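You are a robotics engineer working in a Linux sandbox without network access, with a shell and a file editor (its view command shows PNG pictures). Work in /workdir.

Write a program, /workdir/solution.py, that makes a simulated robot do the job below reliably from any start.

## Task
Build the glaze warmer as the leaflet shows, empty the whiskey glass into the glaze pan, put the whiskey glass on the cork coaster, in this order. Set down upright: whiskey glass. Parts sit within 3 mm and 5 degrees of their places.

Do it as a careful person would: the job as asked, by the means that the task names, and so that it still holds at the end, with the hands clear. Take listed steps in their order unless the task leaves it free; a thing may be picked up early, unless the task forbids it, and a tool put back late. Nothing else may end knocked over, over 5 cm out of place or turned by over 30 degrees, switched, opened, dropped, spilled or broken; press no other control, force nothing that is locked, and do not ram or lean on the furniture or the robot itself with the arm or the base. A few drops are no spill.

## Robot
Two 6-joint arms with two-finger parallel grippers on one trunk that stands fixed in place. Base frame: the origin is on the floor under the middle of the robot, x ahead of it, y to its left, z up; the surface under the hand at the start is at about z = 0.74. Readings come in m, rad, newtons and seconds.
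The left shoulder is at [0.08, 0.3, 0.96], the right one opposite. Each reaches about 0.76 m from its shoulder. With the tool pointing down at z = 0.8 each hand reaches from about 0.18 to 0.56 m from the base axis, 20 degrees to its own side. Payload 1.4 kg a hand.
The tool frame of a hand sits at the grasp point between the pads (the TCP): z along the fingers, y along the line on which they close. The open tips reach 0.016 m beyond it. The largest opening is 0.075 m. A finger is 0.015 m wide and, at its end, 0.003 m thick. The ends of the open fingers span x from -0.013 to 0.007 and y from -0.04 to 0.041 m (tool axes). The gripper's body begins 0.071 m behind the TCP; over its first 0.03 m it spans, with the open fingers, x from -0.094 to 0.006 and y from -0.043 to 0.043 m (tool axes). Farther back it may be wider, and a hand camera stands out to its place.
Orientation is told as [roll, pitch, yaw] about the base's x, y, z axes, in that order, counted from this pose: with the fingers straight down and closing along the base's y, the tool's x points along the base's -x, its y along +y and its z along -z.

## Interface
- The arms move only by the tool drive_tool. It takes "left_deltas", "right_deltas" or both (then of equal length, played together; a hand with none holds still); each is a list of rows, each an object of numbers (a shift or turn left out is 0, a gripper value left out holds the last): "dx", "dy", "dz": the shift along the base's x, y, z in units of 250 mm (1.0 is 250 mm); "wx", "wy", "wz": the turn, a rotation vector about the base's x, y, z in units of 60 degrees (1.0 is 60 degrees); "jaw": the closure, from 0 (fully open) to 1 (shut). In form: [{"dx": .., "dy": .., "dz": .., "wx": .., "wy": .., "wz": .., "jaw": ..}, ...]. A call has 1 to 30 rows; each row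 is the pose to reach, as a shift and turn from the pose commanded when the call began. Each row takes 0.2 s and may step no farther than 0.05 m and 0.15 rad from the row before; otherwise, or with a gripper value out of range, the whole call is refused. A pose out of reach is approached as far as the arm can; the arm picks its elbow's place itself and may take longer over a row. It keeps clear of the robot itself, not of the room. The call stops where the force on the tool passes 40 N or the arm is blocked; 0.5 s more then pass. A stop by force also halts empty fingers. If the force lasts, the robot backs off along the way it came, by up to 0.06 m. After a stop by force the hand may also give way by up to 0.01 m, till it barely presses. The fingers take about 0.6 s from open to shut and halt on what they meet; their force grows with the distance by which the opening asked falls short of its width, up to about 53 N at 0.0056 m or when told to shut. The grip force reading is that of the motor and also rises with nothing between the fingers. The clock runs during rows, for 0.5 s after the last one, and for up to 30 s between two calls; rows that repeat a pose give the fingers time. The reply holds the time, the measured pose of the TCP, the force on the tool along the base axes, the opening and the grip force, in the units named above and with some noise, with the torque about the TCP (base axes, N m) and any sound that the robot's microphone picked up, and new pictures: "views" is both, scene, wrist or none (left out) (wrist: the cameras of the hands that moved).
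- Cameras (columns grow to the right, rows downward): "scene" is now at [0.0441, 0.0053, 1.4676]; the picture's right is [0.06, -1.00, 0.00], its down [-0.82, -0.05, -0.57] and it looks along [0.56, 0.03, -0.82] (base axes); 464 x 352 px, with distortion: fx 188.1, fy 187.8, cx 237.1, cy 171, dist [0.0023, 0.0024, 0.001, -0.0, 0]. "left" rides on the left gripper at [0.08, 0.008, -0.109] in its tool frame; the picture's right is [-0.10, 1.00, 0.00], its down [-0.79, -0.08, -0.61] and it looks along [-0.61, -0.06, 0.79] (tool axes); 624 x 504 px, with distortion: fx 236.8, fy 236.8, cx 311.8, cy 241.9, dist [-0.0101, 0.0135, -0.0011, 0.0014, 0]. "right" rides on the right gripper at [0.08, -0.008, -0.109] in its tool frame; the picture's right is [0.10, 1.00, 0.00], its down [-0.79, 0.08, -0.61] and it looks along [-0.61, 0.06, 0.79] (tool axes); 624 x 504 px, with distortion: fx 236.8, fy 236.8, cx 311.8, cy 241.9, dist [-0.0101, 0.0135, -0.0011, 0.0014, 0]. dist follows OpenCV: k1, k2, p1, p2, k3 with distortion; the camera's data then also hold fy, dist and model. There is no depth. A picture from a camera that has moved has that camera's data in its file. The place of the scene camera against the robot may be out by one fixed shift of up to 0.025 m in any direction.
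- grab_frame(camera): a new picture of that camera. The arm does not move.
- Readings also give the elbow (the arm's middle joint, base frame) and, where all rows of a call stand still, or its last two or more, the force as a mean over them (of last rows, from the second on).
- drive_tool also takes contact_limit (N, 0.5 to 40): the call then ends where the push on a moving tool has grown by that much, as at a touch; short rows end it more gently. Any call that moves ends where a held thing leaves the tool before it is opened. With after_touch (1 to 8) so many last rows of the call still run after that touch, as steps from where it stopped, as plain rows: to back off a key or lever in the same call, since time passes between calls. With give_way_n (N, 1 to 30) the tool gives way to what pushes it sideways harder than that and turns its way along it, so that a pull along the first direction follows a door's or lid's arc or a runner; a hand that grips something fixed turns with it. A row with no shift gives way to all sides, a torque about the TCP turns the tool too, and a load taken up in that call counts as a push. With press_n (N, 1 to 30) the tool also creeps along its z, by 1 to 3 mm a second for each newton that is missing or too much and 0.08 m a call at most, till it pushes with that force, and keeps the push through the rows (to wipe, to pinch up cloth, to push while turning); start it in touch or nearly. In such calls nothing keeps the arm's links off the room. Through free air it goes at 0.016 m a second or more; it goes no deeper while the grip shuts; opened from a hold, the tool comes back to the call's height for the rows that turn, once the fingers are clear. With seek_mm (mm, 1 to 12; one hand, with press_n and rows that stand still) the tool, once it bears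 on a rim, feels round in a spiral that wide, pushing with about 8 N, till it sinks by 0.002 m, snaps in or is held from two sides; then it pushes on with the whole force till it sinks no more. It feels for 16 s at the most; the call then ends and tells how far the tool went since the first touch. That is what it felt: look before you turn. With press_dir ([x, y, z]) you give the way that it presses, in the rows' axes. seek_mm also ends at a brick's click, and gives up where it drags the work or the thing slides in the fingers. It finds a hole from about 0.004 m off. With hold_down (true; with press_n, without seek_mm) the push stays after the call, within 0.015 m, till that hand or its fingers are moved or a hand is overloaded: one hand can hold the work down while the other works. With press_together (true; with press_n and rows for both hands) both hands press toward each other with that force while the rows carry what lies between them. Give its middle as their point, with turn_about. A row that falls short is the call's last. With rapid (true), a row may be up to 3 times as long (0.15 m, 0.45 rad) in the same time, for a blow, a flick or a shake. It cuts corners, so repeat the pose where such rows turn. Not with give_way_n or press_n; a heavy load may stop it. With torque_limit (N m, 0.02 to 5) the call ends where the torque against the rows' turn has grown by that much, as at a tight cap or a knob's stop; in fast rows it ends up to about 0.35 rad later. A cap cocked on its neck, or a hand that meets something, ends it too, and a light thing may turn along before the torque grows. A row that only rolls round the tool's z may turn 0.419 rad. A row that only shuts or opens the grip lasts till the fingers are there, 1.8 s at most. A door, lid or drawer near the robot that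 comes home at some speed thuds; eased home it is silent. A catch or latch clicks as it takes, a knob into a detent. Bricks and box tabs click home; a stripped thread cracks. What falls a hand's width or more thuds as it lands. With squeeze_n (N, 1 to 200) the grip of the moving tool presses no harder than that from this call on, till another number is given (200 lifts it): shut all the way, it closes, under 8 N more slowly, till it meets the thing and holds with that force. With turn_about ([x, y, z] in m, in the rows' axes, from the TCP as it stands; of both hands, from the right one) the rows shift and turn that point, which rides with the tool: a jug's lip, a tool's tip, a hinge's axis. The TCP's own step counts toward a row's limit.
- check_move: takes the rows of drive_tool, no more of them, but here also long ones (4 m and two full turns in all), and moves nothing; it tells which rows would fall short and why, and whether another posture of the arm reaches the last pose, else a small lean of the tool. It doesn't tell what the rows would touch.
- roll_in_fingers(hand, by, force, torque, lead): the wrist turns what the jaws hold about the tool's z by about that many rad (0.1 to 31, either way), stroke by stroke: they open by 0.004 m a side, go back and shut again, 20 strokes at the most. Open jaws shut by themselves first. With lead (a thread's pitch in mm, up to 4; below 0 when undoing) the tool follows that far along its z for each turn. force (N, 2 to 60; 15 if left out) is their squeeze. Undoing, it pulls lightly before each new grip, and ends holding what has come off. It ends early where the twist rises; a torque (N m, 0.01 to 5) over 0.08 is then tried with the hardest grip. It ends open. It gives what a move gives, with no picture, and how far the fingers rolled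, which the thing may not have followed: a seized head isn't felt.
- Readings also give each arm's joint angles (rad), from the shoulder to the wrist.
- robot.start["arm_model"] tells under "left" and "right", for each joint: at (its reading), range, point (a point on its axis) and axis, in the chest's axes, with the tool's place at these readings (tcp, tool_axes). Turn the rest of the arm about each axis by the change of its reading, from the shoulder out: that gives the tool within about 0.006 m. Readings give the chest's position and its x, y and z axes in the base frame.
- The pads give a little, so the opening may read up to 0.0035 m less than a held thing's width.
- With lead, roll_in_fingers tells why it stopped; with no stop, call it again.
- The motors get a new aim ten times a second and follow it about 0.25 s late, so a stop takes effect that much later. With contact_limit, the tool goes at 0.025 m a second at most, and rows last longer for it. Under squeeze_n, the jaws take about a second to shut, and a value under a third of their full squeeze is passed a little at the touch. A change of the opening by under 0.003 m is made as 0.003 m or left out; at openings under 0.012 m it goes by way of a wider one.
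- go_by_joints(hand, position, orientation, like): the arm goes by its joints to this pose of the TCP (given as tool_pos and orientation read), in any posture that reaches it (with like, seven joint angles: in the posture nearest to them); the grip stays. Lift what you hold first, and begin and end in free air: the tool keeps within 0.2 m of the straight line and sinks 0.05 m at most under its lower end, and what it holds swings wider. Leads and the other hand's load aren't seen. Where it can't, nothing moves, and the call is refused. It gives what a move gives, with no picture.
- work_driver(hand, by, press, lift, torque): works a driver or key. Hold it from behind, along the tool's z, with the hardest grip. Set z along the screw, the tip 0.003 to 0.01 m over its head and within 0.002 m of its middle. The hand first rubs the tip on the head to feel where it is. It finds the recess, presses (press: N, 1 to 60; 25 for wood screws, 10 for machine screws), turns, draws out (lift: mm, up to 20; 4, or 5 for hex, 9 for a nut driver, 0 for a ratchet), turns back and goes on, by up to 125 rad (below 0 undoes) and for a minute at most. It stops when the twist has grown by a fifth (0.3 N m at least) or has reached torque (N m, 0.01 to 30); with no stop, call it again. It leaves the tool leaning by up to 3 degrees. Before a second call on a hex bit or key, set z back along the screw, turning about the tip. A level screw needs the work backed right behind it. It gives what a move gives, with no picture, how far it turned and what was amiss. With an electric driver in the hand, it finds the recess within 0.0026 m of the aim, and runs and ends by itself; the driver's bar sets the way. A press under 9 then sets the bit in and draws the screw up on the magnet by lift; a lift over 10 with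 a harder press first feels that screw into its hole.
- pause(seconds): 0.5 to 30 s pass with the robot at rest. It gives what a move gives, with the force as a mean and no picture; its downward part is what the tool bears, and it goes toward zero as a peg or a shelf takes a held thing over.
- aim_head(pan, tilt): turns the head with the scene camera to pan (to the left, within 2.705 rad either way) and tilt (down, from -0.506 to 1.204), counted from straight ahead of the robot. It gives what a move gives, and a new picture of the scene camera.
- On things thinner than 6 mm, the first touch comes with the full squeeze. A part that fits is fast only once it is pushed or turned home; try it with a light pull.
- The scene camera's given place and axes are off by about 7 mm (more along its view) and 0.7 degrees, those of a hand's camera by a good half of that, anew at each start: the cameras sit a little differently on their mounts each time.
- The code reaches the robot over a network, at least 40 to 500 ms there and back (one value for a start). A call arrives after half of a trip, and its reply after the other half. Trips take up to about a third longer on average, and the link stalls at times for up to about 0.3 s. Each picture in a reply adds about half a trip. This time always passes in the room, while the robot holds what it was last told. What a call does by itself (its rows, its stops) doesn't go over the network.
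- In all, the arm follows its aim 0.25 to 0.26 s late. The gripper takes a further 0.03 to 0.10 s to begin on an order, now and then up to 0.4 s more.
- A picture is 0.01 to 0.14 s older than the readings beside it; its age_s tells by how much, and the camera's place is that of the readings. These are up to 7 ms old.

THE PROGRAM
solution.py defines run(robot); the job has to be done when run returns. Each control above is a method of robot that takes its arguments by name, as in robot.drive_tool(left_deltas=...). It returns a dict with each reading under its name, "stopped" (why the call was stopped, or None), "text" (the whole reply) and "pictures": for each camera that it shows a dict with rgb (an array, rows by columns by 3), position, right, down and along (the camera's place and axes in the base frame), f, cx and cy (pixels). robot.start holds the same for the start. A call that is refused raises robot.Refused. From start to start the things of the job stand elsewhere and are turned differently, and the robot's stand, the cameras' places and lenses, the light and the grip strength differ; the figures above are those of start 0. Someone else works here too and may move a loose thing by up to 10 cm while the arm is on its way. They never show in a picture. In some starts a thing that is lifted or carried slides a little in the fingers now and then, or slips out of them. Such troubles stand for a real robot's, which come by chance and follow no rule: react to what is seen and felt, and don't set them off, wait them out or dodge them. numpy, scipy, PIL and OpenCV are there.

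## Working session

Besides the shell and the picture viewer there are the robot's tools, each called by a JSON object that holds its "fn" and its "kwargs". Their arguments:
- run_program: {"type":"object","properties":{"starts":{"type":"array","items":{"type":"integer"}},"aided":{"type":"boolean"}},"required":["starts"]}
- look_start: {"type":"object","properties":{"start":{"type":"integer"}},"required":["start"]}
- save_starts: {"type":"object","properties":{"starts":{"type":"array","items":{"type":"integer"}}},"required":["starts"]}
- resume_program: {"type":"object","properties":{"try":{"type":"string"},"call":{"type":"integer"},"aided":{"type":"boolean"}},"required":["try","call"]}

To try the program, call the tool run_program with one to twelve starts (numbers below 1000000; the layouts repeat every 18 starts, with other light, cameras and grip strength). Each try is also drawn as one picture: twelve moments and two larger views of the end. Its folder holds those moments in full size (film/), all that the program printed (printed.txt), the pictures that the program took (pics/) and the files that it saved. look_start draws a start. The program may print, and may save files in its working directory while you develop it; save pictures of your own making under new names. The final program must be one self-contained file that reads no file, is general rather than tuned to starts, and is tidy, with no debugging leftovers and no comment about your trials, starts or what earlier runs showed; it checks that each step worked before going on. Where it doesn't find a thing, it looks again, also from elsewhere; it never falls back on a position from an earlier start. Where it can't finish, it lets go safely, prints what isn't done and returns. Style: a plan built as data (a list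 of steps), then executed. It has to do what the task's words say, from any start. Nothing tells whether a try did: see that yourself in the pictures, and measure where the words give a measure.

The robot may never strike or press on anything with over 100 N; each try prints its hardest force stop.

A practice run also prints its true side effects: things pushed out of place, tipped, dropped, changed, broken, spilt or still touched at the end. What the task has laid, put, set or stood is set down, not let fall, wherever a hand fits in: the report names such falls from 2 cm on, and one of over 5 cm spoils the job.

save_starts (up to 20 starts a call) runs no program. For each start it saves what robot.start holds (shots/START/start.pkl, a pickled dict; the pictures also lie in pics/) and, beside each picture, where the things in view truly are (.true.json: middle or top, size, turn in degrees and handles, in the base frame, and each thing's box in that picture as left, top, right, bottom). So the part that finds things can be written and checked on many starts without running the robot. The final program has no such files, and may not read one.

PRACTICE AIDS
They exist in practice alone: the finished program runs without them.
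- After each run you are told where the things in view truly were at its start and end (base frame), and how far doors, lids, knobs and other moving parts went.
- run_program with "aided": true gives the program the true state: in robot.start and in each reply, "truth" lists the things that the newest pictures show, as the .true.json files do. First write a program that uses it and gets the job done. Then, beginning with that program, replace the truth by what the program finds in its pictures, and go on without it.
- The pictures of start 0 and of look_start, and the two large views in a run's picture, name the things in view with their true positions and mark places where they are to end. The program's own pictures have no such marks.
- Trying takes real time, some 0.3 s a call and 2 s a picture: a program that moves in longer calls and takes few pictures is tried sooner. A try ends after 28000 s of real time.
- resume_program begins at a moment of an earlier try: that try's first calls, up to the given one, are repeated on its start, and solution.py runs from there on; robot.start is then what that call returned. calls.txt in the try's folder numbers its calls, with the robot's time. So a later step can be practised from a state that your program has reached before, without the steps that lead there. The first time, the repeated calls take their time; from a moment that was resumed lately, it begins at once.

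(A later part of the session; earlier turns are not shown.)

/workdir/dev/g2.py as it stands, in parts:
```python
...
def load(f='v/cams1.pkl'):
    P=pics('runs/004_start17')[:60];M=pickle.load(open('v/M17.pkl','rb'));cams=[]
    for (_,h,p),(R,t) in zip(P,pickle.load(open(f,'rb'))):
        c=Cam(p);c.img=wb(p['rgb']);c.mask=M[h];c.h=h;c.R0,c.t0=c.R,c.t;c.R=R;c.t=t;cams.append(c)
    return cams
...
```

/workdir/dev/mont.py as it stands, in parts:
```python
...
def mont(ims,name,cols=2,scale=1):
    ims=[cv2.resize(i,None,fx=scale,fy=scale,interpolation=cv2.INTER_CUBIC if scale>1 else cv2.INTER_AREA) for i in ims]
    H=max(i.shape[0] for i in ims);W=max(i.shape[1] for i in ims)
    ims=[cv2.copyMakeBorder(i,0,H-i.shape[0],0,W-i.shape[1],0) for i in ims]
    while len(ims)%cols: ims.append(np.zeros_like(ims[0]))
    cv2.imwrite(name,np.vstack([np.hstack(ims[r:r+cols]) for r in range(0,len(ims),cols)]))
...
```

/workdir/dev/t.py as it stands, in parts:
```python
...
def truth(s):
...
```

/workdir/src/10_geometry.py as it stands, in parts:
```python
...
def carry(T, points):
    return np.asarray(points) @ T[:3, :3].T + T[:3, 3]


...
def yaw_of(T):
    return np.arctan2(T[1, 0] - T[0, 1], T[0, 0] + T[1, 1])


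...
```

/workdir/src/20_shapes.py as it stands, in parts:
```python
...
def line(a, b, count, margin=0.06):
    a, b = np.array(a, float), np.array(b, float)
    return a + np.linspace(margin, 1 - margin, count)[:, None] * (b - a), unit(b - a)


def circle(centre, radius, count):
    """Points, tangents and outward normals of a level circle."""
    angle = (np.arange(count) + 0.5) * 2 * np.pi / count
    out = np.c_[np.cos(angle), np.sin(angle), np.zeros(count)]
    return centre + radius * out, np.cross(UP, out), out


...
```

```bash
cd /workdir; ls dev; cat dev/t.py; cat dev/lib0.py; cat dev/mont.py dev/crop.py
```

```text
crop.py
e1.py
e2.py
e3.py
g1.py
g2.py
g3.py
g4.py
h1.py
k1.py
lib0.py
mont.py
runs
t.py
v
vis0.py
import sys,glob,pickle,json,time,types
sys.path.insert(0,'/workdir/dev')
from mont import *
for f in sorted(glob.glob('/workdir/src/*.py')): exec(compile(open(f).read(),f,'exec'))
np.set_printoptions(precision=4,suppress=True,linewidth=170)
def truth(s):
    T={}
    for o in json.load(open(f'/workdir/shots/{s%18}/pics/000_scene.true.json'))['things']:
        n=o['name'];c=np.array(o['centre']);y=o['yaw']*DEG;foot=np.r_[c[:2],o['foot_top_z'][0]]
        if n=='glaze pan': T['pan']=upright(np.r_[c[:2]-.0455*np.array([np.cos(y),np.sin(y)]),.752],y)
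        elif n=='side frame': T['frame2' if 'frame1' in T else 'frame1']=upright(np.r_[c[:2],.766],np.pi/2)
        elif n=='white prep board': T['board']=upright(np.r_[c[:2],.752]);T['rack']=upright(np.r_[c[:2]+[-.11,-.18],.752],np.pi/2)
        elif n!='glaze warmer leaflet': T[n.split()[-1]]=upright(foot)
    return T
def things(s):
    return {n:Thing(n,globals()[n.strip('12')+'_shape'](),T) for n,T in truth(s).items()}
def overlay(shot,ths,scenery=(),sc=1.5,flip=True):
    im=np.clip(shot.image,0,255).astype(np.uint8)[:,:,::-1].copy();im[shot.covered>0]//=2
    im=cv2.resize(im,None,fx=sc,fy=sc,interpolation=cv2.INTER_CUBIC);e=shot.visible_edges(ths,scenery)
    if len(e):
        px,nr=shot.normals(e,e[:,AT]);off,cl=shot.nearest_edges(e,px,nr,2)
        for p,o,c in zip((px+.5)*sc-.5,off,cl): cv2.circle(im,tuple((p*16).astype(int)),18,(0,255,0) if c>.4 and abs(o)<1 else (255,0,255),-1,cv2.LINE_AA,4)
    return im[::-1,::-1].copy() if flip else im
import numpy as np, cv2, pickle, json
from scipy.spatial.transform import Rotation as Rot
R0=np.diag([-1.,1.,-1.])
def rv(v): return Rot.from_rotvec(np.asarray(v,float)).as_matrix()
def logR(R): return Rot.from_matrix(R).as_rotvec()
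def rpy2R(o): return Rot.from_euler('xyz',o).as_matrix()@R0
def R2rpy(R): return Rot.from_matrix(R@R0).as_euler('xyz')
def D(r=0,p=0,y=0): return rpy2R(np.radians([r,p,y]))
LOG=[]
class Bot:
    def __init__(s,robot):
        s.r=robot; s.last=robot.start; s.n=0
    def pose(s,h): return np.array(s.last[h+'_tool_pos']),rpy2R(s.last[h+'_orientation'])
    def rec(s,rep,tag=''):
        s.last=rep; LOG.append((tag,rep)); return rep
    def delta(s,h,dp,dw=(0,0,0),jaw=None,step=0.04,astep=0.12,hold=1,**kw):
        dp=np.asarray(dp,float);dw=np.asarray(dw,float)
        n=max(1,int(np.ceil(max(np.linalg.norm(dp)/step,np.linalg.norm(dw)/astep))))
        assert n+hold<=30,n
        rows=[]
        for i in list(range(1,n+1))+[n]*hold:
            p=dp*i/n/0.25; w=dw*i/n/np.radians(60)
            r=dict(dx=p[0],dy=p[1],dz=p[2],wx=w[0],wy=w[1],wz=w[2])
            if jaw is not None: r['jaw']=jaw
            rows.append({k:float(v) for k,v in r.items()})
        return s.rec(s.r.drive_tool(**{h+'_deltas':rows},**kw))
    def goto(s,h,p,R,it=1,**kw):
        for k in range(it):
            p0,Ra=s.pose(h)
            rep=s.delta(h,np.asarray(p)-p0,logR(R@Ra.T),**kw)
        return rep
    def show(s,h,tag=''):
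        l=s.last
        print(tag,h,'t',l['time_s'],'p',l[h+'_tool_pos'],'o',np.degrees(l[h+'_orientation']).round(1),'F',l[h+'_contact_force'],'op',l[h+'_opening'],'q',l[h+'_joint angles'],'stop',l['stopped'])
    def pic(s,c,tag=''):
        rep=s.r.grab_frame(camera=c); LOG.append((tag,rep)); return rep
def save():
    pickle.dump(LOG,open('log.pkl','wb'))
JI=[0,1,3,4,5,6]
class Kin:
    def __init__(s,m,chest=(0,0,0.96)):
        s.q0=np.array(m['at'])[JI]; s.lim=np.array(m['range'])[JI]
        s.pt=np.array(m['point'])[JI]+chest; a=np.array(m['axis'])[JI]; s.ax=a/np.linalg.norm(a,axis=1)[:,None]
        s.p0=np.array(m['tcp'])+chest; u,_,vt=np.linalg.svd(np.array(m['tool_axes']).T); s.R0=u@vt
        s.K=[np.cross(np.eye(3),x) for x in s.ax]
    def fk(s,q,full=False):
        R=np.eye(3);t=np.zeros(3);P=np.zeros((6,3));A=np.zeros((6,3))
        for i in range(6):
            P[i]=R@s.pt[i]+t;A[i]=R@s.ax[i]
            d=q[i]-s.q0[i];K=s.K[i];Ri=np.eye(3)+np.sin(d)*K+(1-np.cos(d))*K@K
            t=t+R@(s.pt[i]-Ri@s.pt[i]);R=R@Ri
        p=R@s.p0+t;R=R@s.R0
        return (p,R,P,A) if full else (p,R)
    def ik(s,p,R,q=None,it=60):
        q=np.array(s.q0 if q is None else q,float)
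        for k in range(it):
            pp,RR,P,A=s.fk(q,True)
            e=np.r_[p-pp,0.2*logR(R@RR.T)]
            if e@e<1e-9: break
            J=np.vstack([np.cross(A,pp-P).T,0.2*A.T])
            dq=np.linalg.solve(J.T@J+1e-5*np.eye(6),J.T@e)
            q=np.clip(q+dq*min(1,0.4/np.abs(dq).max()),s.lim[:,0],s.lim[:,1])
        return q,np.linalg.norm(e)
def DY(p,y,r=0):
    return rv([0,0,np.radians(y)])@rv([0,np.radians(p),0])@rv([np.radians(r),0,0])@R0
class Bot2(Bot):
    def __init__(s,robot):
        super().__init__(robot)
        s.k={h:Kin(robot.start['arm_model'][h]) for h in('left','right')}
        s.cmd={h:s.pose(h) for h in s.k}
    def q(s,h): return np.array(s.last[h+'_joint angles'])[JI]
    def path(s,h,poses,jaw=None,hold=1,**kw):
        poses=list(poses)+[poses[-1]]*hold
        while poses:
            part,poses=poses[:30],poses[30:]
            p0,Ra=s.cmd[h];rows=[]
            for p,R in part:
                d=(p-p0)/0.25;w=logR(R@Ra.T)/np.radians(60)
                r=dict(dx=d[0],dy=d[1],dz=d[2],wx=w[0],wy=w[1],wz=w[2])
                if jaw is not None:r['jaw']=jaw
                rows.append({k:float(v) for k,v in r.items()})
            rep=s.rec(s.r.drive_tool(**{h+'_deltas':rows},**kw))
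            s.cmd[h]=part[-1]
            if rep['stopped'] or 'out of reach' in rep['text']:
                print('STOP',rep['stopped'],[l for l in rep['text'].split('\n') if 'reach' in l]);s.cmd[h]=s.pose(h);break
        return rep
    def line(s,h,p,R=None,step=0.04,astep=0.12,**kw):
        p0,Ra=s.cmd[h];p=np.asarray(p,float);R=Ra if R is None else R;w=logR(R@Ra.T)
        n=max(1,int(np.ceil(max(np.linalg.norm(p-p0)/step,np.linalg.norm(w)/astep))))
        return s.path(h,[(p0+(p-p0)*i/n,rv(w*i/n)@Ra) for i in range(1,n+1)],**kw)
    def joint(s,h,p,R,**kw):
        k=s.k[h];q0,_=k.ik(*s.cmd[h],s.q(h));q1,e=k.ik(np.asarray(p,float),R,q0)
        if e>1e-3: return None
        for n in range(1,90):
            ps=[k.fk(q0+(q1-q0)*i/n) for i in range(n+1)]
            if all(np.linalg.norm(a[0]-b[0])<0.04 and np.linalg.norm(logR(a[1]@b[1].T))<0.12 for a,b in zip(ps,ps[1:])):break
        zmin=min(ps[0][0][2],ps[-1][0][2])
        if min(a[0][2] for a in ps)<zmin-0.01: 
            ps=[(np.r_[a[0][:2],max(a[0][2],zmin-0.005)],a[1]) for a in ps]
        return s.path(h,ps[1:],**kw)
import sys,pickle,cv2,numpy as np
def pics(run):
    L=pickle.load(open(run+'/log.pkl','rb')); out=[]
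    for tag,rep in L:
        for c,p in rep.get('pictures',{}).items(): out.append((tag,c,p))
    return out
def mont(ims,name,cols=2,scale=1):
    ims=[cv2.resize(i,None,fx=scale,fy=scale,interpolation=cv2.INTER_CUBIC if scale>1 else cv2.INTER_AREA) for i in ims]
    H=max(i.shape[0] for i in ims);W=max(i.shape[1] for i in ims)
    ims=[cv2.copyMakeBorder(i,0,H-i.shape[0],0,W-i.shape[1],0) for i in ims]
    while len(ims)%cols: ims.append(np.zeros_like(ims[0]))
    cv2.imwrite(name,np.vstack([np.hstack(ims[r:r+cols]) for r in range(0,len(ims),cols)]))
if __name__=='__main__':
    P=pics(sys.argv[1]); idx=eval(sys.argv[2]); cols=int(sys.argv[3]); sc=float(sys.argv[4])
    ims=[]
    for i in idx:
        tag,c,p=P[i]; im=p['rgb'][:,:,::-1].copy()
        if c!='scene': im=im[::-1,::-1].copy()
        cv2.putText(im,f'{i} {tag}',(5,20),0,0.6,(0,0,255),2); ims.append(im)
    mont(ims,'v/m.png',cols,sc); print(len(P))
import sys;sys.path.insert(0,'/workdir/dev')
from mont import *
def crop(P,i,cx,cy,w,out=500):
    im=P[i][2]['rgb'][::-1,::-1,::-1].copy()
    c=cv2.getRectSubPix(im,(w,int(w*.8)),(cx,cy)); c=cv2.resize(c,(out,int(out*.8)),interpolation=cv2.INTER_CUBIC)
    cv2.putText(c,str(i),(5,20),0,0.6,(0,0,255),2); return c
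if __name__=='__main__':
    P=pics(sys.argv[1]); mont([crop(P,*a) for a in eval(sys.argv[2])],'v/m.png',3)
```

View /workdir/start0/pics/000_scene.png

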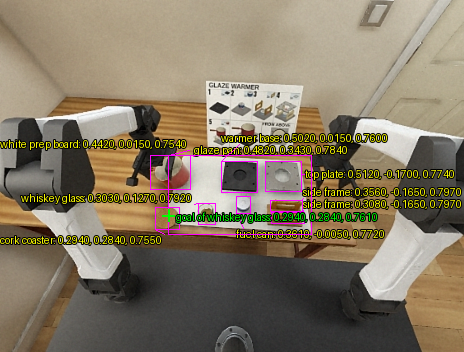

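```bash
cd /workdir; cat shots/0/pics/000_scene.true.json | python3 -c "
import json,sys
d=json.load(sys.stdin)
for k,v in d.items():
    if k!='things': print(k,v)
for t in d['things']: print(t)
"; python3 - <<'E'
import pickle,numpy as np
s=pickle.load(open('/workdir/shots/0/start.pkl','rb'))
print(s.keys())
for k,v in s['arm_model']['right'].items(): print(k,v)
E
ls runs runs/004_start17 v; tail -30 runs/004_start17/printed.txt
```

```text
time_s 0.0
{'name': 'fuel can', 'centre': [0.361, -0.005, 0.772], 'size': [0.056, 0.056, 0.04], 'yaw': -108.0, 'tilt': 0, 'foot_top_z': [0.752, 0.792], 'box': [236, 196, 250, 213]}
{'name': 'side frame', 'centre': [0.308, -0.165, 0.797], 'size': [0.008, 0.108, 0.08], 'yaw': 0.0, 'tilt': 0, 'foot_top_z': [0.757, 0.837], 'box': [271, 212, 304, 223]}
{'name': 'side frame', 'centre': [0.356, -0.165, 0.797], 'size': [0.008, 0.108, 0.08], 'yaw': 0.0, 'tilt': 0, 'foot_top_z': [0.757, 0.837], 'box': [270, 200, 302, 211]}
{'name': 'top plate', 'centre': [0.512, -0.17, 0.774], 'size': [0.146, 0.146, 0.013], 'yaw': -90.0, 'tilt': 0, 'foot_top_z': [0.768, 0.781], 'box': [265, 161, 301, 191]}
{'name': 'glaze pan', 'centre': [0.482, 0.343, 0.784], 'size': [0.214, 0.123, 0.085], 'yaw': 85.0, 'tilt': 14, 'foot_top_z': [0.715, 0.852], 'handles': [[0.488, 0.419, 0.795]], 'box': [150, 155, 190, 189]}
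{'name': 'whiskey glass', 'centre': [0.303, 0.127, 0.792], 'size': [0.054, 0.053, 0.08], 'yaw': -143.0, 'tilt': 0, 'foot_top_z': [0.752, 0.832], 'box': [198, 203, 215, 224]}
{'name': 'cork coaster', 'centre': [0.294, 0.284, 0.755], 'size': [0.084, 0.084, 0.006], 'yaw': 160.0, 'tilt': 0, 'foot_top_z': [0.752, 0.758], 'box': [155, 207, 179, 229]}
{'name': 'warmer base', 'centre': [0.502, 0.015, 0.76], 'size': [0.146, 0.146, 0.017], 'yaw': -90.0, 'tilt': 0, 'foot_top_z': [0.752, 0.769], 'box': [221, 161, 257, 192]}
{'name': 'white prep board', 'centre': [0.442, 0.015, 0.754], 'size': [0.56, 0.34, 0.028], 'yaw': -90.0, 'tilt': 0, 'foot_top_z': [0.74, 0.768], 'box': [168, 155, 311, 234]}
dict_keys(['stopped', 'text', 'time_s', 'left_tool_pos', 'left_orientation', 'left_contact_force', 'left_wrist_torque', 'left_opening', 'left_grasp_force', 'left_joint angles', 'left_elbow', 'right_tool_pos', 'right_orientation', 'right_contact_force', 'right_wrist_torque', 'right_opening', 'right_grasp_force', 'right_joint angles', 'right_elbow', 'chest position', 'chest axes', 'head pan, tilt', 'pictures', 'arm_model'])
at [-0.00384, 0.4756, 0.0, 1.6263, 1.04755, 1.57429, -0.00279]
range [[-2.58309, 3.01942], [-1.53589, 2.05949], [0.0, 0.0], [0.03491, 3.05433], [-1.53589, 1.53589], [0.03491, 3.10669], [-2.05949, 2.05949]]
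point [[0.06, -0.3, -0.0409], [0.08, -0.3001, 0.0], [0.08, -0.3001, 0.0], [0.2009, -0.3005, 0.2347], [0.4425, -0.3015, 0.1624], [0.4814, -0.3016, 0.0881], [0.4417, -0.3016, 0.0531]]
axis [[0.0, 0.0, 1.0], [0.0039, 1.0, 0.0], [0.0, 0.0, 0.0], [0.0039, 1.0, 0.0], [0.0039, 1.0, 0.0], [-1.0, 0.0039, 0.0078], [-0.0079, -0.0034, -1.0]]
slides [False, False, False, False, False, False, False]
tcp [0.3966, -0.302, -0.0776]
tool_axes [[-1.0, 0.0011, 0.0079], [0.0011, 1.0, -0.0034], [-0.0079, -0.0034, -1.0]]
runs:
002_start1
003_start4
004_start17
005_start2

runs/004_start17:
calls.txt
film
film.png
log.pkl
pics
printed.txt
solution.py

v:
M17.pkl
S.pkl
S3.pkl
cams1.pkl
cams2.pkl
cams3.pkl
grip.pkl
m.png
mask.png
sc0.png
sc1.png
right [ 0.5 -0.   0.8] [ 0.3  0.1 -0.7] [-1.2, -1.3, -0.2]
right [-0.5  0.9 -1.6] [-0.1  0.3  0.5] [1.1, 1.1, 0.5]
right [ 0.5 -1.9 -0.1] [ 0.1 -0.3 -0.3] [-1.2, 0.4, 0.2]
left [-0.8  0.6 -0.8] [ 0.2  0.6 -0. ] [0.3, 0.8, 0.3]
left [-0.8 -0.2  1. ] [-0.1 -0.4 -0.4] [-0.5, 0.5, 0.1]
left [-0.1  0.4 -1.8] [-0.1  0.3  0.3] [0.4, -0.3, -0.9]
left [ 0.7  0.6 -1.6] [-0.   0.4  0.5] [0.4, -0.9, -0.2]
left [-1.7  0.7  1.6] [ 0.1 -0.3  0.3] [-0.4, 0.9, 0.8]
left [0.5 0.6 2.1] [-0.3  0.1 -0.4] [-0.3, 0.5, -0.9]
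left [-0.1 -0.2 -1. ] [0.4 0.2 0.1] [2.4, -0.7, 0.8]
left [-1.   0.5  0.9] [0.2 0.  0.1] [0.7, -0.8, -0.4]
left [-0.8  0.8 -1.6] [ 0.3  0.4 -0.4] [0.9, -1.4, -0.1]
left [ 0.1 -0.3  1.8] [-0.1 -0.4  0.1] [-0.1, -0.5, 0.0]
left [-0.4 -0.9 -2. ] [ 0.3  0.5 -0.1] [3.8, -1.0, 0.1]
left [-0.   0.6 -2.1] [-0.1  0.4 -0.2] [0.1, -0.3, -1.2]
left [-0.6 -0.3  1.1] [ 0.1 -0.1  0.4] [0.4, -0.4, 0.2]
left [ 2.1  2.  -0.9] [ 0.3  0.  -0.1] [1.5, 0.7, 0.4]
left [-1.1  0.9  2.1] [ 0.2 -0.   0.2] [-0.2, -0.7, -0.5]
left [ 0.6 -0.7 -0.2] [-0.1  0.1  0.1] [-1.6, -1.4, -1.6]
left [-0.1  0.9 -1.7] [-0.3  0.6 -0. ] [-0.4, -0.2, 0.1]
left [-0.6 -0.9 -0.9] [0.5 0.4 0.2] [1.2, -0.3, 0.0]
left [0.2 0.3 0.8] [0.1 0.4 0. ] [-1.0, 0.4, 0.6]
left [-1.2  0.8  1.1] [ 0.  -0.5 -0.3] [-1.2, -0.1, -0.1]
left [ 0.1 -1.1 -0.5] [-0.3  0.3  0.2] [1.7, -0.1, -0.3]
left [-0.9 -0.2 -0.2] [ 0.2 -0.3 -0.6] [-1.3, 0.2, 1.0]
left [-0.5 -1.2 -0.2] [-0.   0.4 -0.3] [0.4, 0.1, 0.6]
left [2.  0.3 0.9] [-0.1  0.   0.5] [0.6, -0.4, 0.5]
left [-0.9 -0.7  0.3] [-0.  -0.2 -0.5] [-0.7, 0.2, 0.1]
left [ 1.3  0.9 -0.5] [ 0.3 -0.2  0.5] [1.3, -0.3, -0.1]
left [-0.7 -0.5  0.9] [-0.1  0.1 -0.2] [-0.4, 0.8, 0.0]
```

```bash
cd /workdir; python3 dev/mont.py runs/004_start17 "[3,10,18,25,35,44]" 3 0.9; cat runs/004_start17/solution.py | tail -50
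```

```text
63
            part,poses=poses[:30],poses[30:]
            p0,Ra=s.cmd[h];rows=[]
            for p,R in part:
                d=(p-p0)/0.25;w=logR(R@Ra.T)/np.radians(60)
                r=dict(dx=d[0],dy=d[1],dz=d[2],wx=w[0],wy=w[1],wz=w[2])
                if jaw is not None:r['jaw']=jaw
                rows.append({k:float(v) for k,v in r.items()})
            rep=s.rec(s.r.drive_tool(**{h+'_deltas':rows},**kw))
            s.cmd[h]=part[-1]
            if rep['stopped'] or 'out of reach' in rep['text']:
                print('STOP',rep['stopped'],[l for l in rep['text'].split('\n') if 'reach' in l]);s.cmd[h]=s.pose(h);break
        return rep
    def line(s,h,p,R=None,step=0.04,astep=0.12,**kw):
        p0,Ra=s.cmd[h];p=np.asarray(p,float);R=Ra if R is None else R;w=logR(R@Ra.T)
        n=max(1,int(np.ceil(max(np.linalg.norm(p-p0)/step,np.linalg.norm(w)/astep))))
        return s.path(h,[(p0+(p-p0)*i/n,rv(w*i/n)@Ra) for i in range(1,n+1)],**kw)
    def joint(s,h,p,R,**kw):
        k=s.k[h];q0,_=k.ik(*s.cmd[h],s.q(h));q1,e=k.ik(np.asarray(p,float),R,q0)
        if e>1e-3: return None
        for n in range(1,90):
            ps=[k.fk(q0+(q1-q0)*i/n) for i in range(n+1)]
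            if all(np.linalg.norm(a[0]-b[0])<0.04 and np.linalg.norm(logR(a[1]@b[1].T))<0.12 for a,b in zip(ps,ps[1:])):break
        zmin=min(ps[0][0][2],ps[-1][0][2])
        if min(a[0][2] for a in ps)<zmin-0.01: 
            ps=[(np.r_[a[0][:2],max(a[0][2],zmin-0.005)],a[1]) for a in ps]
        return s.path(h,ps[1:],**kw)
def run(robot):
    b=Bot2(robot)
    T={}
    for o in robot.start['truth']: T.setdefault(o['name'],np.array(o['centre']))
    rng=np.random.default_rng(1)
    B=T['warmer base']
    for h,tg in (('right',[B]*14+[T['top plate']]*8+[B+[-0.17,-0.18,0.04]]*8+[T['fuel can']]*3),('left',[B]*14+[T['glaze pan']]*8+[T['whiskey glass']]*5)):
        home=b.cmd[h];k=b.k[h]
        for t in tg:
            for tr in range(3000):
                R=DY(rng.uniform(-45,15),rng.uniform(-100,100),rng.uniform(-20,20))
                a=np.radians(rng.uniform(10,35))
                v=R@np.array([-np.sin(a),rng.uniform(-0.15,0.15),np.cos(a)])
                p=t-v*rng.uniform(0.15,0.33)-R@np.array([0.08,0,-0.109])
                cam=p+R@np.array([0.08,0,-0.109])
                if p[2]<0.875 or cam[2]<0.91 or p[0]>B[0]+0.06 or p[0]<0.2 or (p[1]>0.12 if h=='right' else p[1]<-0.12):continue
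                q,e=k.ik(p,R,b.q(h))
                if e<1e-4 and (np.minimum(q-k.lim[:,0],k.lim[:,1]-q)>0.1).all() and q[2]>0.45 and np.linalg.norm(logR(R@b.cmd[h][1].T))<2:break
            else: continue
            b.joint(h,p,R,views='wrist'); 
            print(h,(np.array(b.last[h+'_tool_pos'])-p).round(4)*1000,np.degrees(logR(b.pose(h)[1]@R.T)).round(1),b.last[h+'_contact_force'])
        b.joint(h,*home)
    LOG.append(('start',robot.start))
    save()
```

View /workdir/v/m.png

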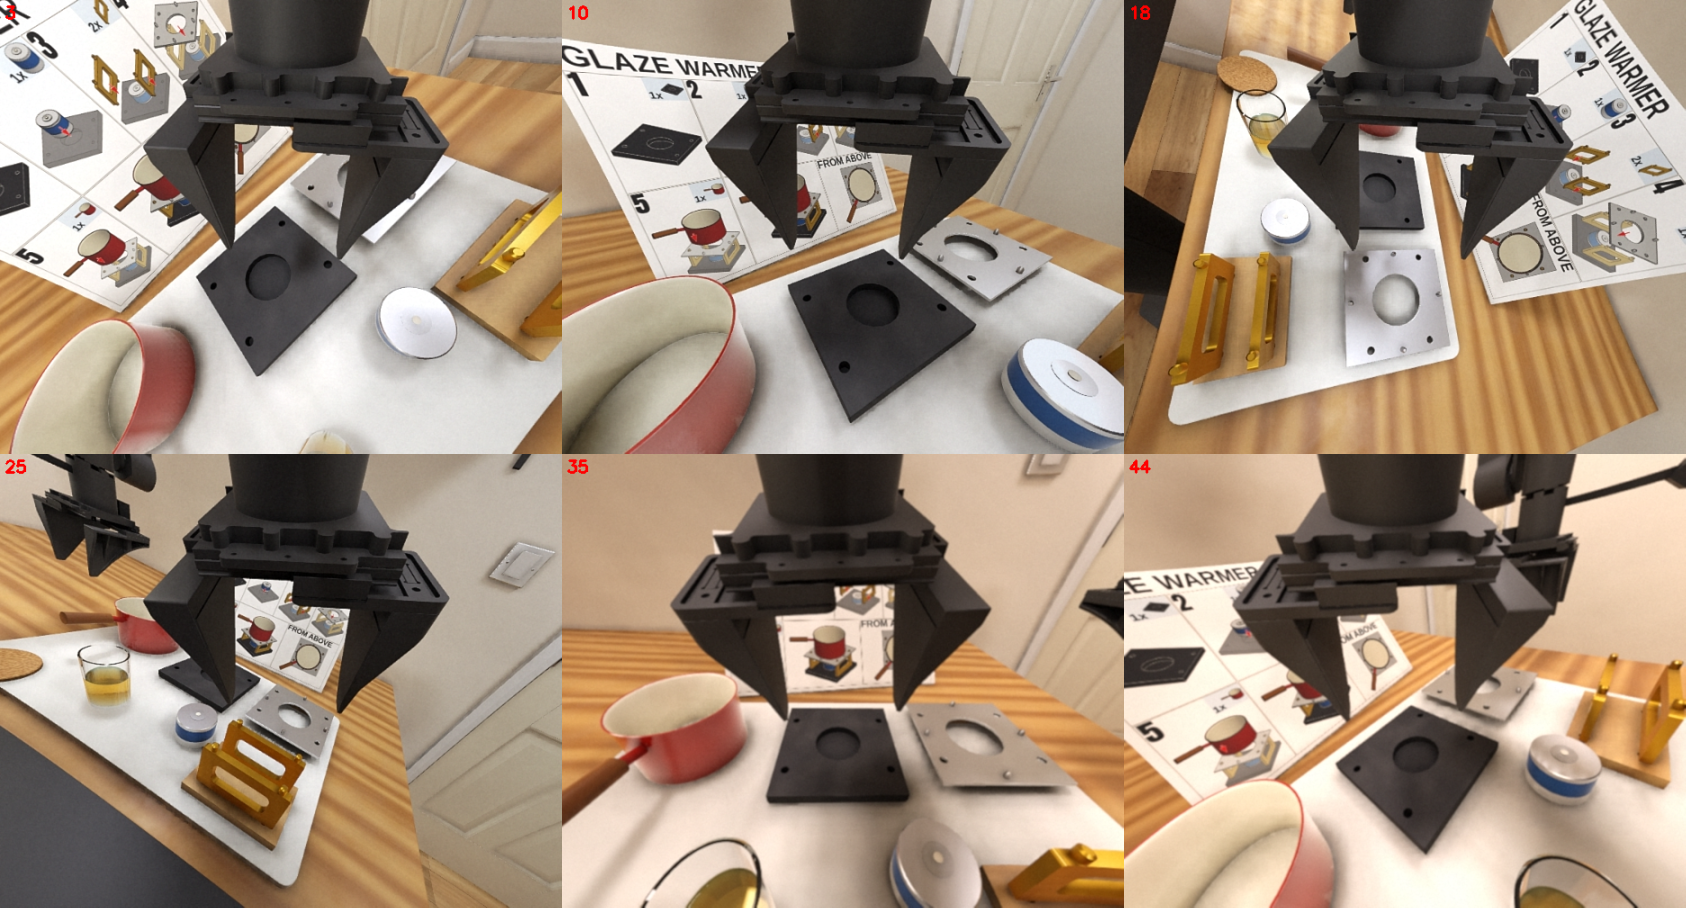

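```bash
cd /workdir; export OMP_NUM_THREADS=1 OPENBLAS_NUM_THREADS=1; cat > dev/lay.py <<'E'
exec(open('/workdir/dev/t.py').read())
ims=[]
for s in range(18):
    T=truth(s)
    im=np.full((330,400,3),255,np.uint8)
    P=lambda p:(int(200-p[1]*400),int(330-(p[0]-0.05)*400))
    def rect(c,hx,hy,col): cv2.rectangle(im,P(c[:2]+[hx,hy]),P(c[:2]-[hx,hy]),col,1)
    rect(T['board'][:3,3],.17,.28,(160,160,160));rect(T['base'][:3,3],.073,.073,(0,0,0));rect(T['plate'][:3,3],.073,.073,(100,100,100));rect(T['rack'][:3,3],.04,.065,(0,160,220))
    for n,r,c in(('can',.028,(255,0,0)),('glass',.027,(0,200,0)),('coaster',.042,(0,100,200)),('pan',.061,(0,0,255))): cv2.circle(im,P(T[n][:3,3]),int(r*400),c,1)
    cv2.line(im,P(carry(T['pan'],[.061,0,0])),P(carry(T['pan'],[.152,0,0])),(0,0,120),5)
    cv2.line(im,P([.165,.5]),P([.165,-.5]),(0,0,0),1)
    for y in(.3,-.3):cv2.circle(im,P([.06,y]),3,(0,0,0),-1)
    cv2.putText(im,str(s),(5,20),0,.6,(0,0,0),2);ims.append(im)
    print(s,*[f"{n}{T[n][:2,3].round(3)}" for n in('base','can','glass','coaster','pan')],round(yaw_of(T['pan'])/DEG))
mont(ims,'v/m.png',4)
E
python3 dev/lay.py
```

```text
0 base[0.502 0.015] can[ 0.361 -0.005] glass[0.303 0.127] coaster[0.294 0.284] pan[0.478 0.298] 85
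1 base[ 0.602 -0.135] can[ 0.39  -0.183] glass[ 0.379 -0.008] coaster[0.42  0.097] pan[0.613 0.05 ] -180
2 base[ 0.602 -0.085] can[ 0.382 -0.097] glass[ 0.407 -0.004] coaster[0.4   0.117] pan[0.613 0.1  ] -180
3 base[ 0.552 -0.035] can[ 0.329 -0.084] glass[ 0.423 -0.052] coaster[0.37  0.197] pan[0.495 0.238] -89
4 base[ 0.502 -0.085] can[ 0.291 -0.041] glass[0.275 0.059] coaster[0.287 0.166] pan[0.514 0.1  ] -180
5 base[ 0.552 -0.035] can[0.427 0.018] glass[0.338 0.044] coaster[0.37  0.197] pan[0.564 0.15 ] -180
6 base[ 0.502 -0.035] can[ 0.308 -0.004] glass[0.366 0.109] coaster[0.339 0.23 ] pan[0.508 0.178] 100
7 base[ 0.552 -0.085] can[ 0.427 -0.11 ] glass[0.422 0.025] coaster[0.363 0.183] pan[0.54  0.116] 91
8 base[ 0.502 -0.085] can[ 0.287 -0.152] glass[0.316 0.06 ] coaster[0.304 0.203] pan[0.514 0.1  ] -180
9 base[ 0.602 -0.135] can[ 0.436 -0.18 ] glass[ 0.376 -0.091] coaster[0.389 0.111] pan[0.549 0.15 ] 41
10 base[0.602 0.015] can[ 0.385 -0.041] glass[0.414 0.057] coaster[0.42  0.247] pan[0.613 0.2  ] -180
11 base[ 0.502 -0.085] can[ 0.298 -0.167] glass[0.327 0.015] coaster[0.287 0.112] pan[0.514 0.1  ] -180
12 base[ 0.452 -0.135] can[ 0.226 -0.118] glass[0.227 0.003] coaster[0.27  0.097] pan[0.463 0.05 ] -180
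13 base[ 0.502 -0.085] can[ 0.275 -0.139] glass[0.281 0.046] coaster[0.32  0.147] pan[0.514 0.1  ] -180
14 base[0.552 0.015] can[ 0.349 -0.049] glass[0.343 0.107] coaster[0.37  0.247] pan[0.532 0.245] 77
15 base[0.602 0.015] can[ 0.456 -0.054] glass[0.382 0.071] coaster[0.389 0.217] pan[0.613 0.2  ] -180
16 base[ 0.552 -0.035] can[0.501 0.094] glass[0.377 0.065] coaster[0.37  0.197] pan[0.552 0.245] 105
17 base[0.452 0.015] can[ 0.317 -0.055] glass[0.289 0.082] coaster[0.241 0.227] pan[0.463 0.2  ] -180
```

View /workdir/v/m.png

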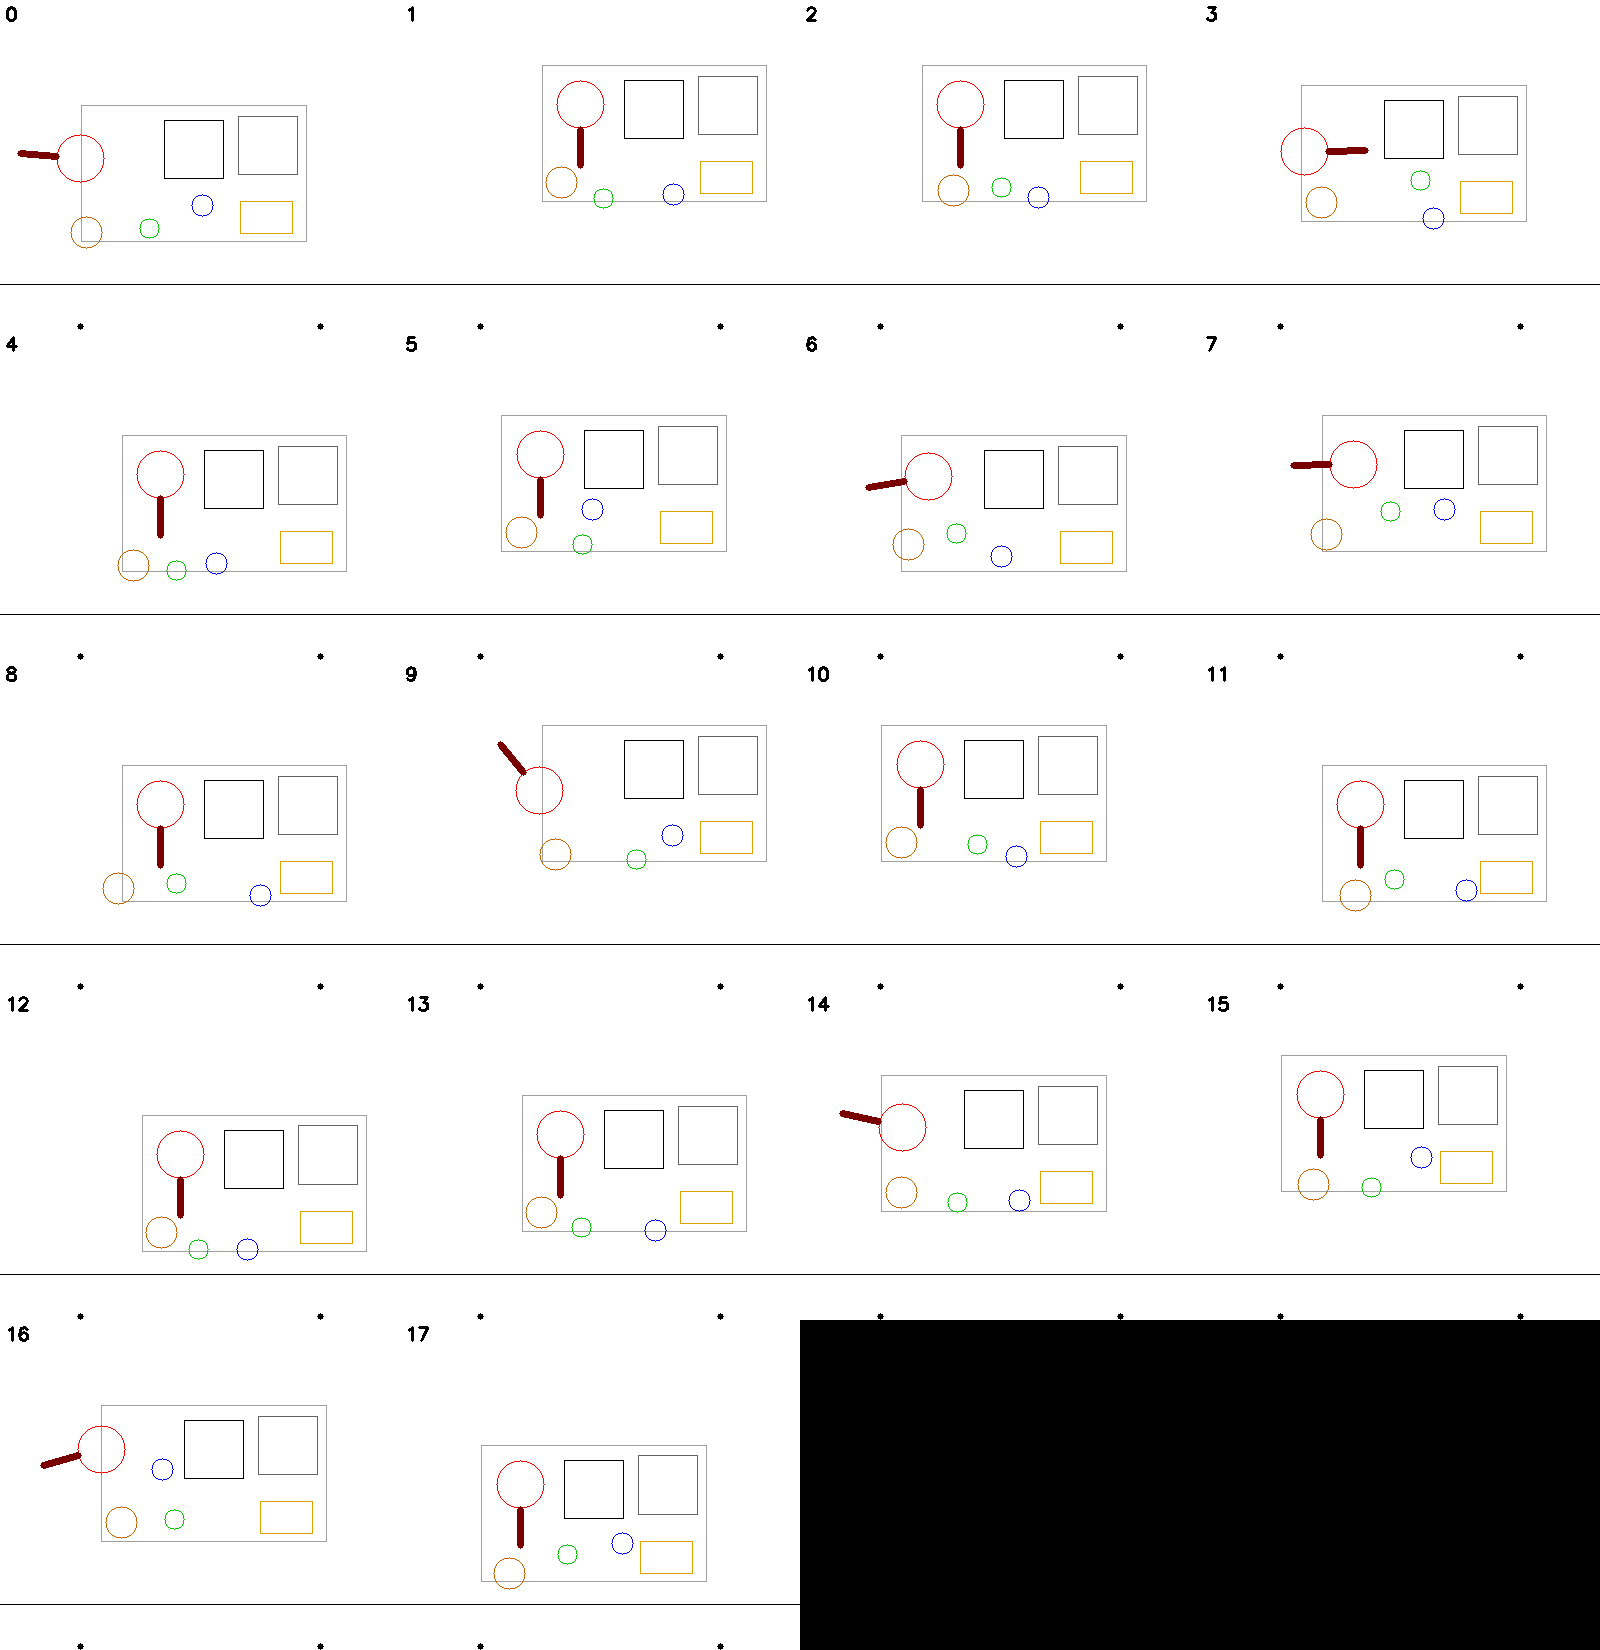

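```bash
cd /workdir; export OMP_NUM_THREADS=1 OPENBLAS_NUM_THREADS=1; tail -32 runs/005_start2/solution.py; python3 - <<'E'
import pickle,json,glob,scipy,numpy,cv2
print(scipy.__version__,numpy.__version__,cv2.__version__)
L=pickle.load(open('/workdir/runs/004_start17/log.pkl','rb'))
print(L[3][1]['text'])
print({k:v for k,v in L[3][1].items() if k not in('pictures','text','truth')})
print({k:v for k,v in L[3][1]['pictures']['right'].items() if k!='rgb'})
for s in range(18):
    for f in glob.glob(f'/workdir/shots/{s}/pics/*.true.json'):
        d=json.load(open(f))['things']
        b=[o for o in d if o['name']=='warmer base']
        for o in d:
            if 'leaflet' in o['name'] and b: print(s,numpy.round(numpy.array(o['centre'])-b[0]['centre'],3),o['size'],o['foot_top_z'],o['yaw'],o['tilt'])
E
```

```text
            if rep['stopped'] or 'out of reach' in rep['text']:
                print('STOP',rep['stopped'],[l for l in rep['text'].split('\n') if 'reach' in l]);s.cmd[h]=s.pose(h);break
        return rep
    def line(s,h,p,R=None,step=0.04,astep=0.12,**kw):
        p0,Ra=s.cmd[h];p=np.asarray(p,float);R=Ra if R is None else R;w=logR(R@Ra.T)
        n=max(1,int(np.ceil(max(np.linalg.norm(p-p0)/step,np.linalg.norm(w)/astep))))
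        return s.path(h,[(p0+(p-p0)*i/n,rv(w*i/n)@Ra) for i in range(1,n+1)],**kw)
    def joint(s,h,p,R,**kw):
        k=s.k[h];q0,_=k.ik(*s.cmd[h],s.q(h));q1,e=k.ik(np.asarray(p,float),R,q0)
        if e>1e-3: return None
        for n in range(1,90):
            ps=[k.fk(q0+(q1-q0)*i/n) for i in range(n+1)]
            if all(np.linalg.norm(a[0]-b[0])<0.04 and np.linalg.norm(logR(a[1]@b[1].T))<0.12 for a,b in zip(ps,ps[1:])):break
        zmin=min(ps[0][0][2],ps[-1][0][2])
        if min(a[0][2] for a in ps)<zmin-0.01: 
            ps=[(np.r_[a[0][:2],max(a[0][2],zmin-0.005)],a[1]) for a in ps]
        return s.path(h,ps[1:],**kw)
def run(robot):
    b=Bot2(robot)
    for h,y in(('right',-0.1),('left',0.1)):
        home=b.cmd[h]
        b.joint(h,[0.45,y,1.12],DY(-75,0))
        for j in (0,0.3,0.6,0.88,1.0,0):
            b.path(h,[b.cmd[h]]*4,jaw=j,views='wrist');print(h,j,b.last[h+'_opening'],b.last[h+'_grasp_force'],b.last['time_s'])
        b.joint(h,*home)
    if robot.start['right_tool_pos'][0]>0:
        h='right';b.joint(h,[0.55,-0.05,0.9],DY(-38,0));p0=b.pose(h)[0];c0=b.cmd[h][0]
        for ax in range(3):
            for d in (1,2,3,4,3,2,1,0,-1,-2,-1,0):
                b.line(h,c0+np.eye(3)[ax]*d*.001,hold=0);print(ax,d,((b.pose(h)[0]-c0)*1000).round(1),np.degrees(logR(b.pose(h)[1]@DY(-38,0).T)).round(2),b.last[h+'_contact_force'])
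    LOG.append(('start',robot.start))
    save()
1.16.1 2.3.5 4.12.0
time_s: 10.4
left_tool_pos: [0.398, 0.3009, 0.8834]
left_orientation: [-0.005, 0.0, 0.0]
left_contact_force: [-0.1, -0.7, -0.3]
left_wrist_torque: [-0.03, -0.02, -0.01]
left_opening: 0.0749
left_grasp_force: 0.1
left_joint angles: [-0.003, 0.471, 0.0, 1.627, 1.044, 1.566, -0.003]
left_elbow: [0.1999, 0.3009, 1.195]
right_tool_pos: [0.4112, -0.0215, 0.8867]
right_orientation: [0.244, 0.257, -0.831]
right_contact_force: [1.6, 0.7, -0.1]
right_wrist_torque: [0.02, -0.06, -0.01]
right_opening: 0.0749
right_grasp_force: 0.1
right_joint angles: [0.466, 0.599, 0.0, 1.51, 0.859, 1.264, 1.354]
right_elbow: [0.2109, -0.224, 1.178]
right joints allow a turn about the tool's z of: [0.698, -3.491]
chest position: [-0.0001, -0.0, 0.96]
chest axes: [[1.0, 0.0, 0.0], [0.0, 1.0, 0.0], [0.0, 0.0, 1.0]]
head pan, tilt: [0.286, 1.187]
{'stopped': None, 'time_s': 10.4, 'left_tool_pos': [0.398, 0.3009, 0.8834], 'left_orientation': [-0.005, 0.0, 0.0], 'left_contact_force': [-0.1, -0.7, -0.3], 'left_wrist_torque': [-0.03, -0.02, -0.01], 'left_opening': 0.0749, 'left_grasp_force': 0.1, 'left_joint angles': [-0.003, 0.471, 0.0, 1.627, 1.044, 1.566, -0.003], 'left_elbow': [0.1999, 0.3009, 1.195], 'right_tool_pos': [0.4112, -0.0215, 0.8867], 'right_orientation': [0.244, 0.257, -0.831], 'right_contact_force': [1.6, 0.7, -0.1], 'right_wrist_torque': [0.02, -0.06, -0.01], 'right_opening': 0.0749, 'right_grasp_force': 0.1, 'right_joint angles': [0.466, 0.599, 0.0, 1.51, 0.859, 1.264, 1.354], 'right_elbow': [0.2109, -0.224, 1.178], "right joints allow a turn about the tool's z of": [0.698, -3.491], 'chest position': [-0.0001, -0.0, 0.96], 'chest axes': [[1.0, 0.0, 0.0], [0.0, 1.0, 0.0], [0.0, 0.0, 1.0]], 'head pan, tilt': [0.286, 1.187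]}
{'position': array([ 0.3522, -0.0065,  1.0067]), 'right': array([0.6918, 0.6748, 0.2568]), 'down': array([ 0.5633, -0.7271,  0.3926]), 'along': array([ 0.4516, -0.127 , -0.8831]), 'f': 236.8, 'cx': 311.8, 'cy': 241.9, 'fy': 236.8, 'dist': array([-0.0101,  0.0135, -0.0011,  0.0014,  0.    ]), 'model': 'radial', 'age_s': 0.095}
4 [ 0.246 -0.043  0.113] [0.42, 0.193, 0.265] [0.74, 1.005] -91.0 0
4 [ 0.246 -0.043  0.113] [0.42, 0.193, 0.265] [0.74, 1.005] -91.0 0
4 [ 0.246 -0.043  0.113] [0.42, 0.193, 0.265] [0.74, 1.005] -91.0 0
8 [0.266 0.022 0.113] [0.42, 0.193, 0.265] [0.74, 1.005] -101.0 0
8 [0.266 0.022 0.113] [0.42, 0.193, 0.265] [0.74, 1.005] -101.0 0
8 [0.266 0.022 0.113] [0.42, 0.193, 0.265] [0.74, 1.005] -101.0 0
11 [0.241 0.    0.113] [0.42, 0.193, 0.265] [0.74, 1.005] -88.0 0
11 [0.241 0.    0.113] [0.42, 0.193, 0.265] [0.74, 1.005] -88.0 0
11 [0.241 0.    0.113] [0.42, 0.193, 0.265] [0.74, 1.005] -88.0 0
12 [0.257 0.03  0.113] [0.42, 0.193, 0.265] [0.74, 1.005] -84.0 0
12 [0.257 0.03  0.113] [0.42, 0.193, 0.265] [0.74, 1.005] -84.0 0
12 [0.257 0.03  0.113] [0.42, 0.193, 0.265] [0.74, 1.005] -84.0 0
13 [ 0.236 -0.002  0.113] [0.42, 0.193, 0.265] [0.74, 1.005] -91.0 0
13 [ 0.236 -0.002  0.113] [0.42, 0.193, 0.265] [0.74, 1.005] -91.0 0
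13 [ 0.236 -0.002  0.113] [0.42, 0.193, 0.265] [0.74, 1.005] -91.0 0
17 [0.261 0.01  0.113] [0.42, 0.193, 0.265] [0.74, 1.005] -82.0 0
17 [0.261 0.01  0.113] [0.42, 0.193, 0.265] [0.74, 1.005] -82.0 0
17 [0.261 0.01  0.113] [0.42, 0.193, 0.265] [0.74, 1.005] -82.0 0
```

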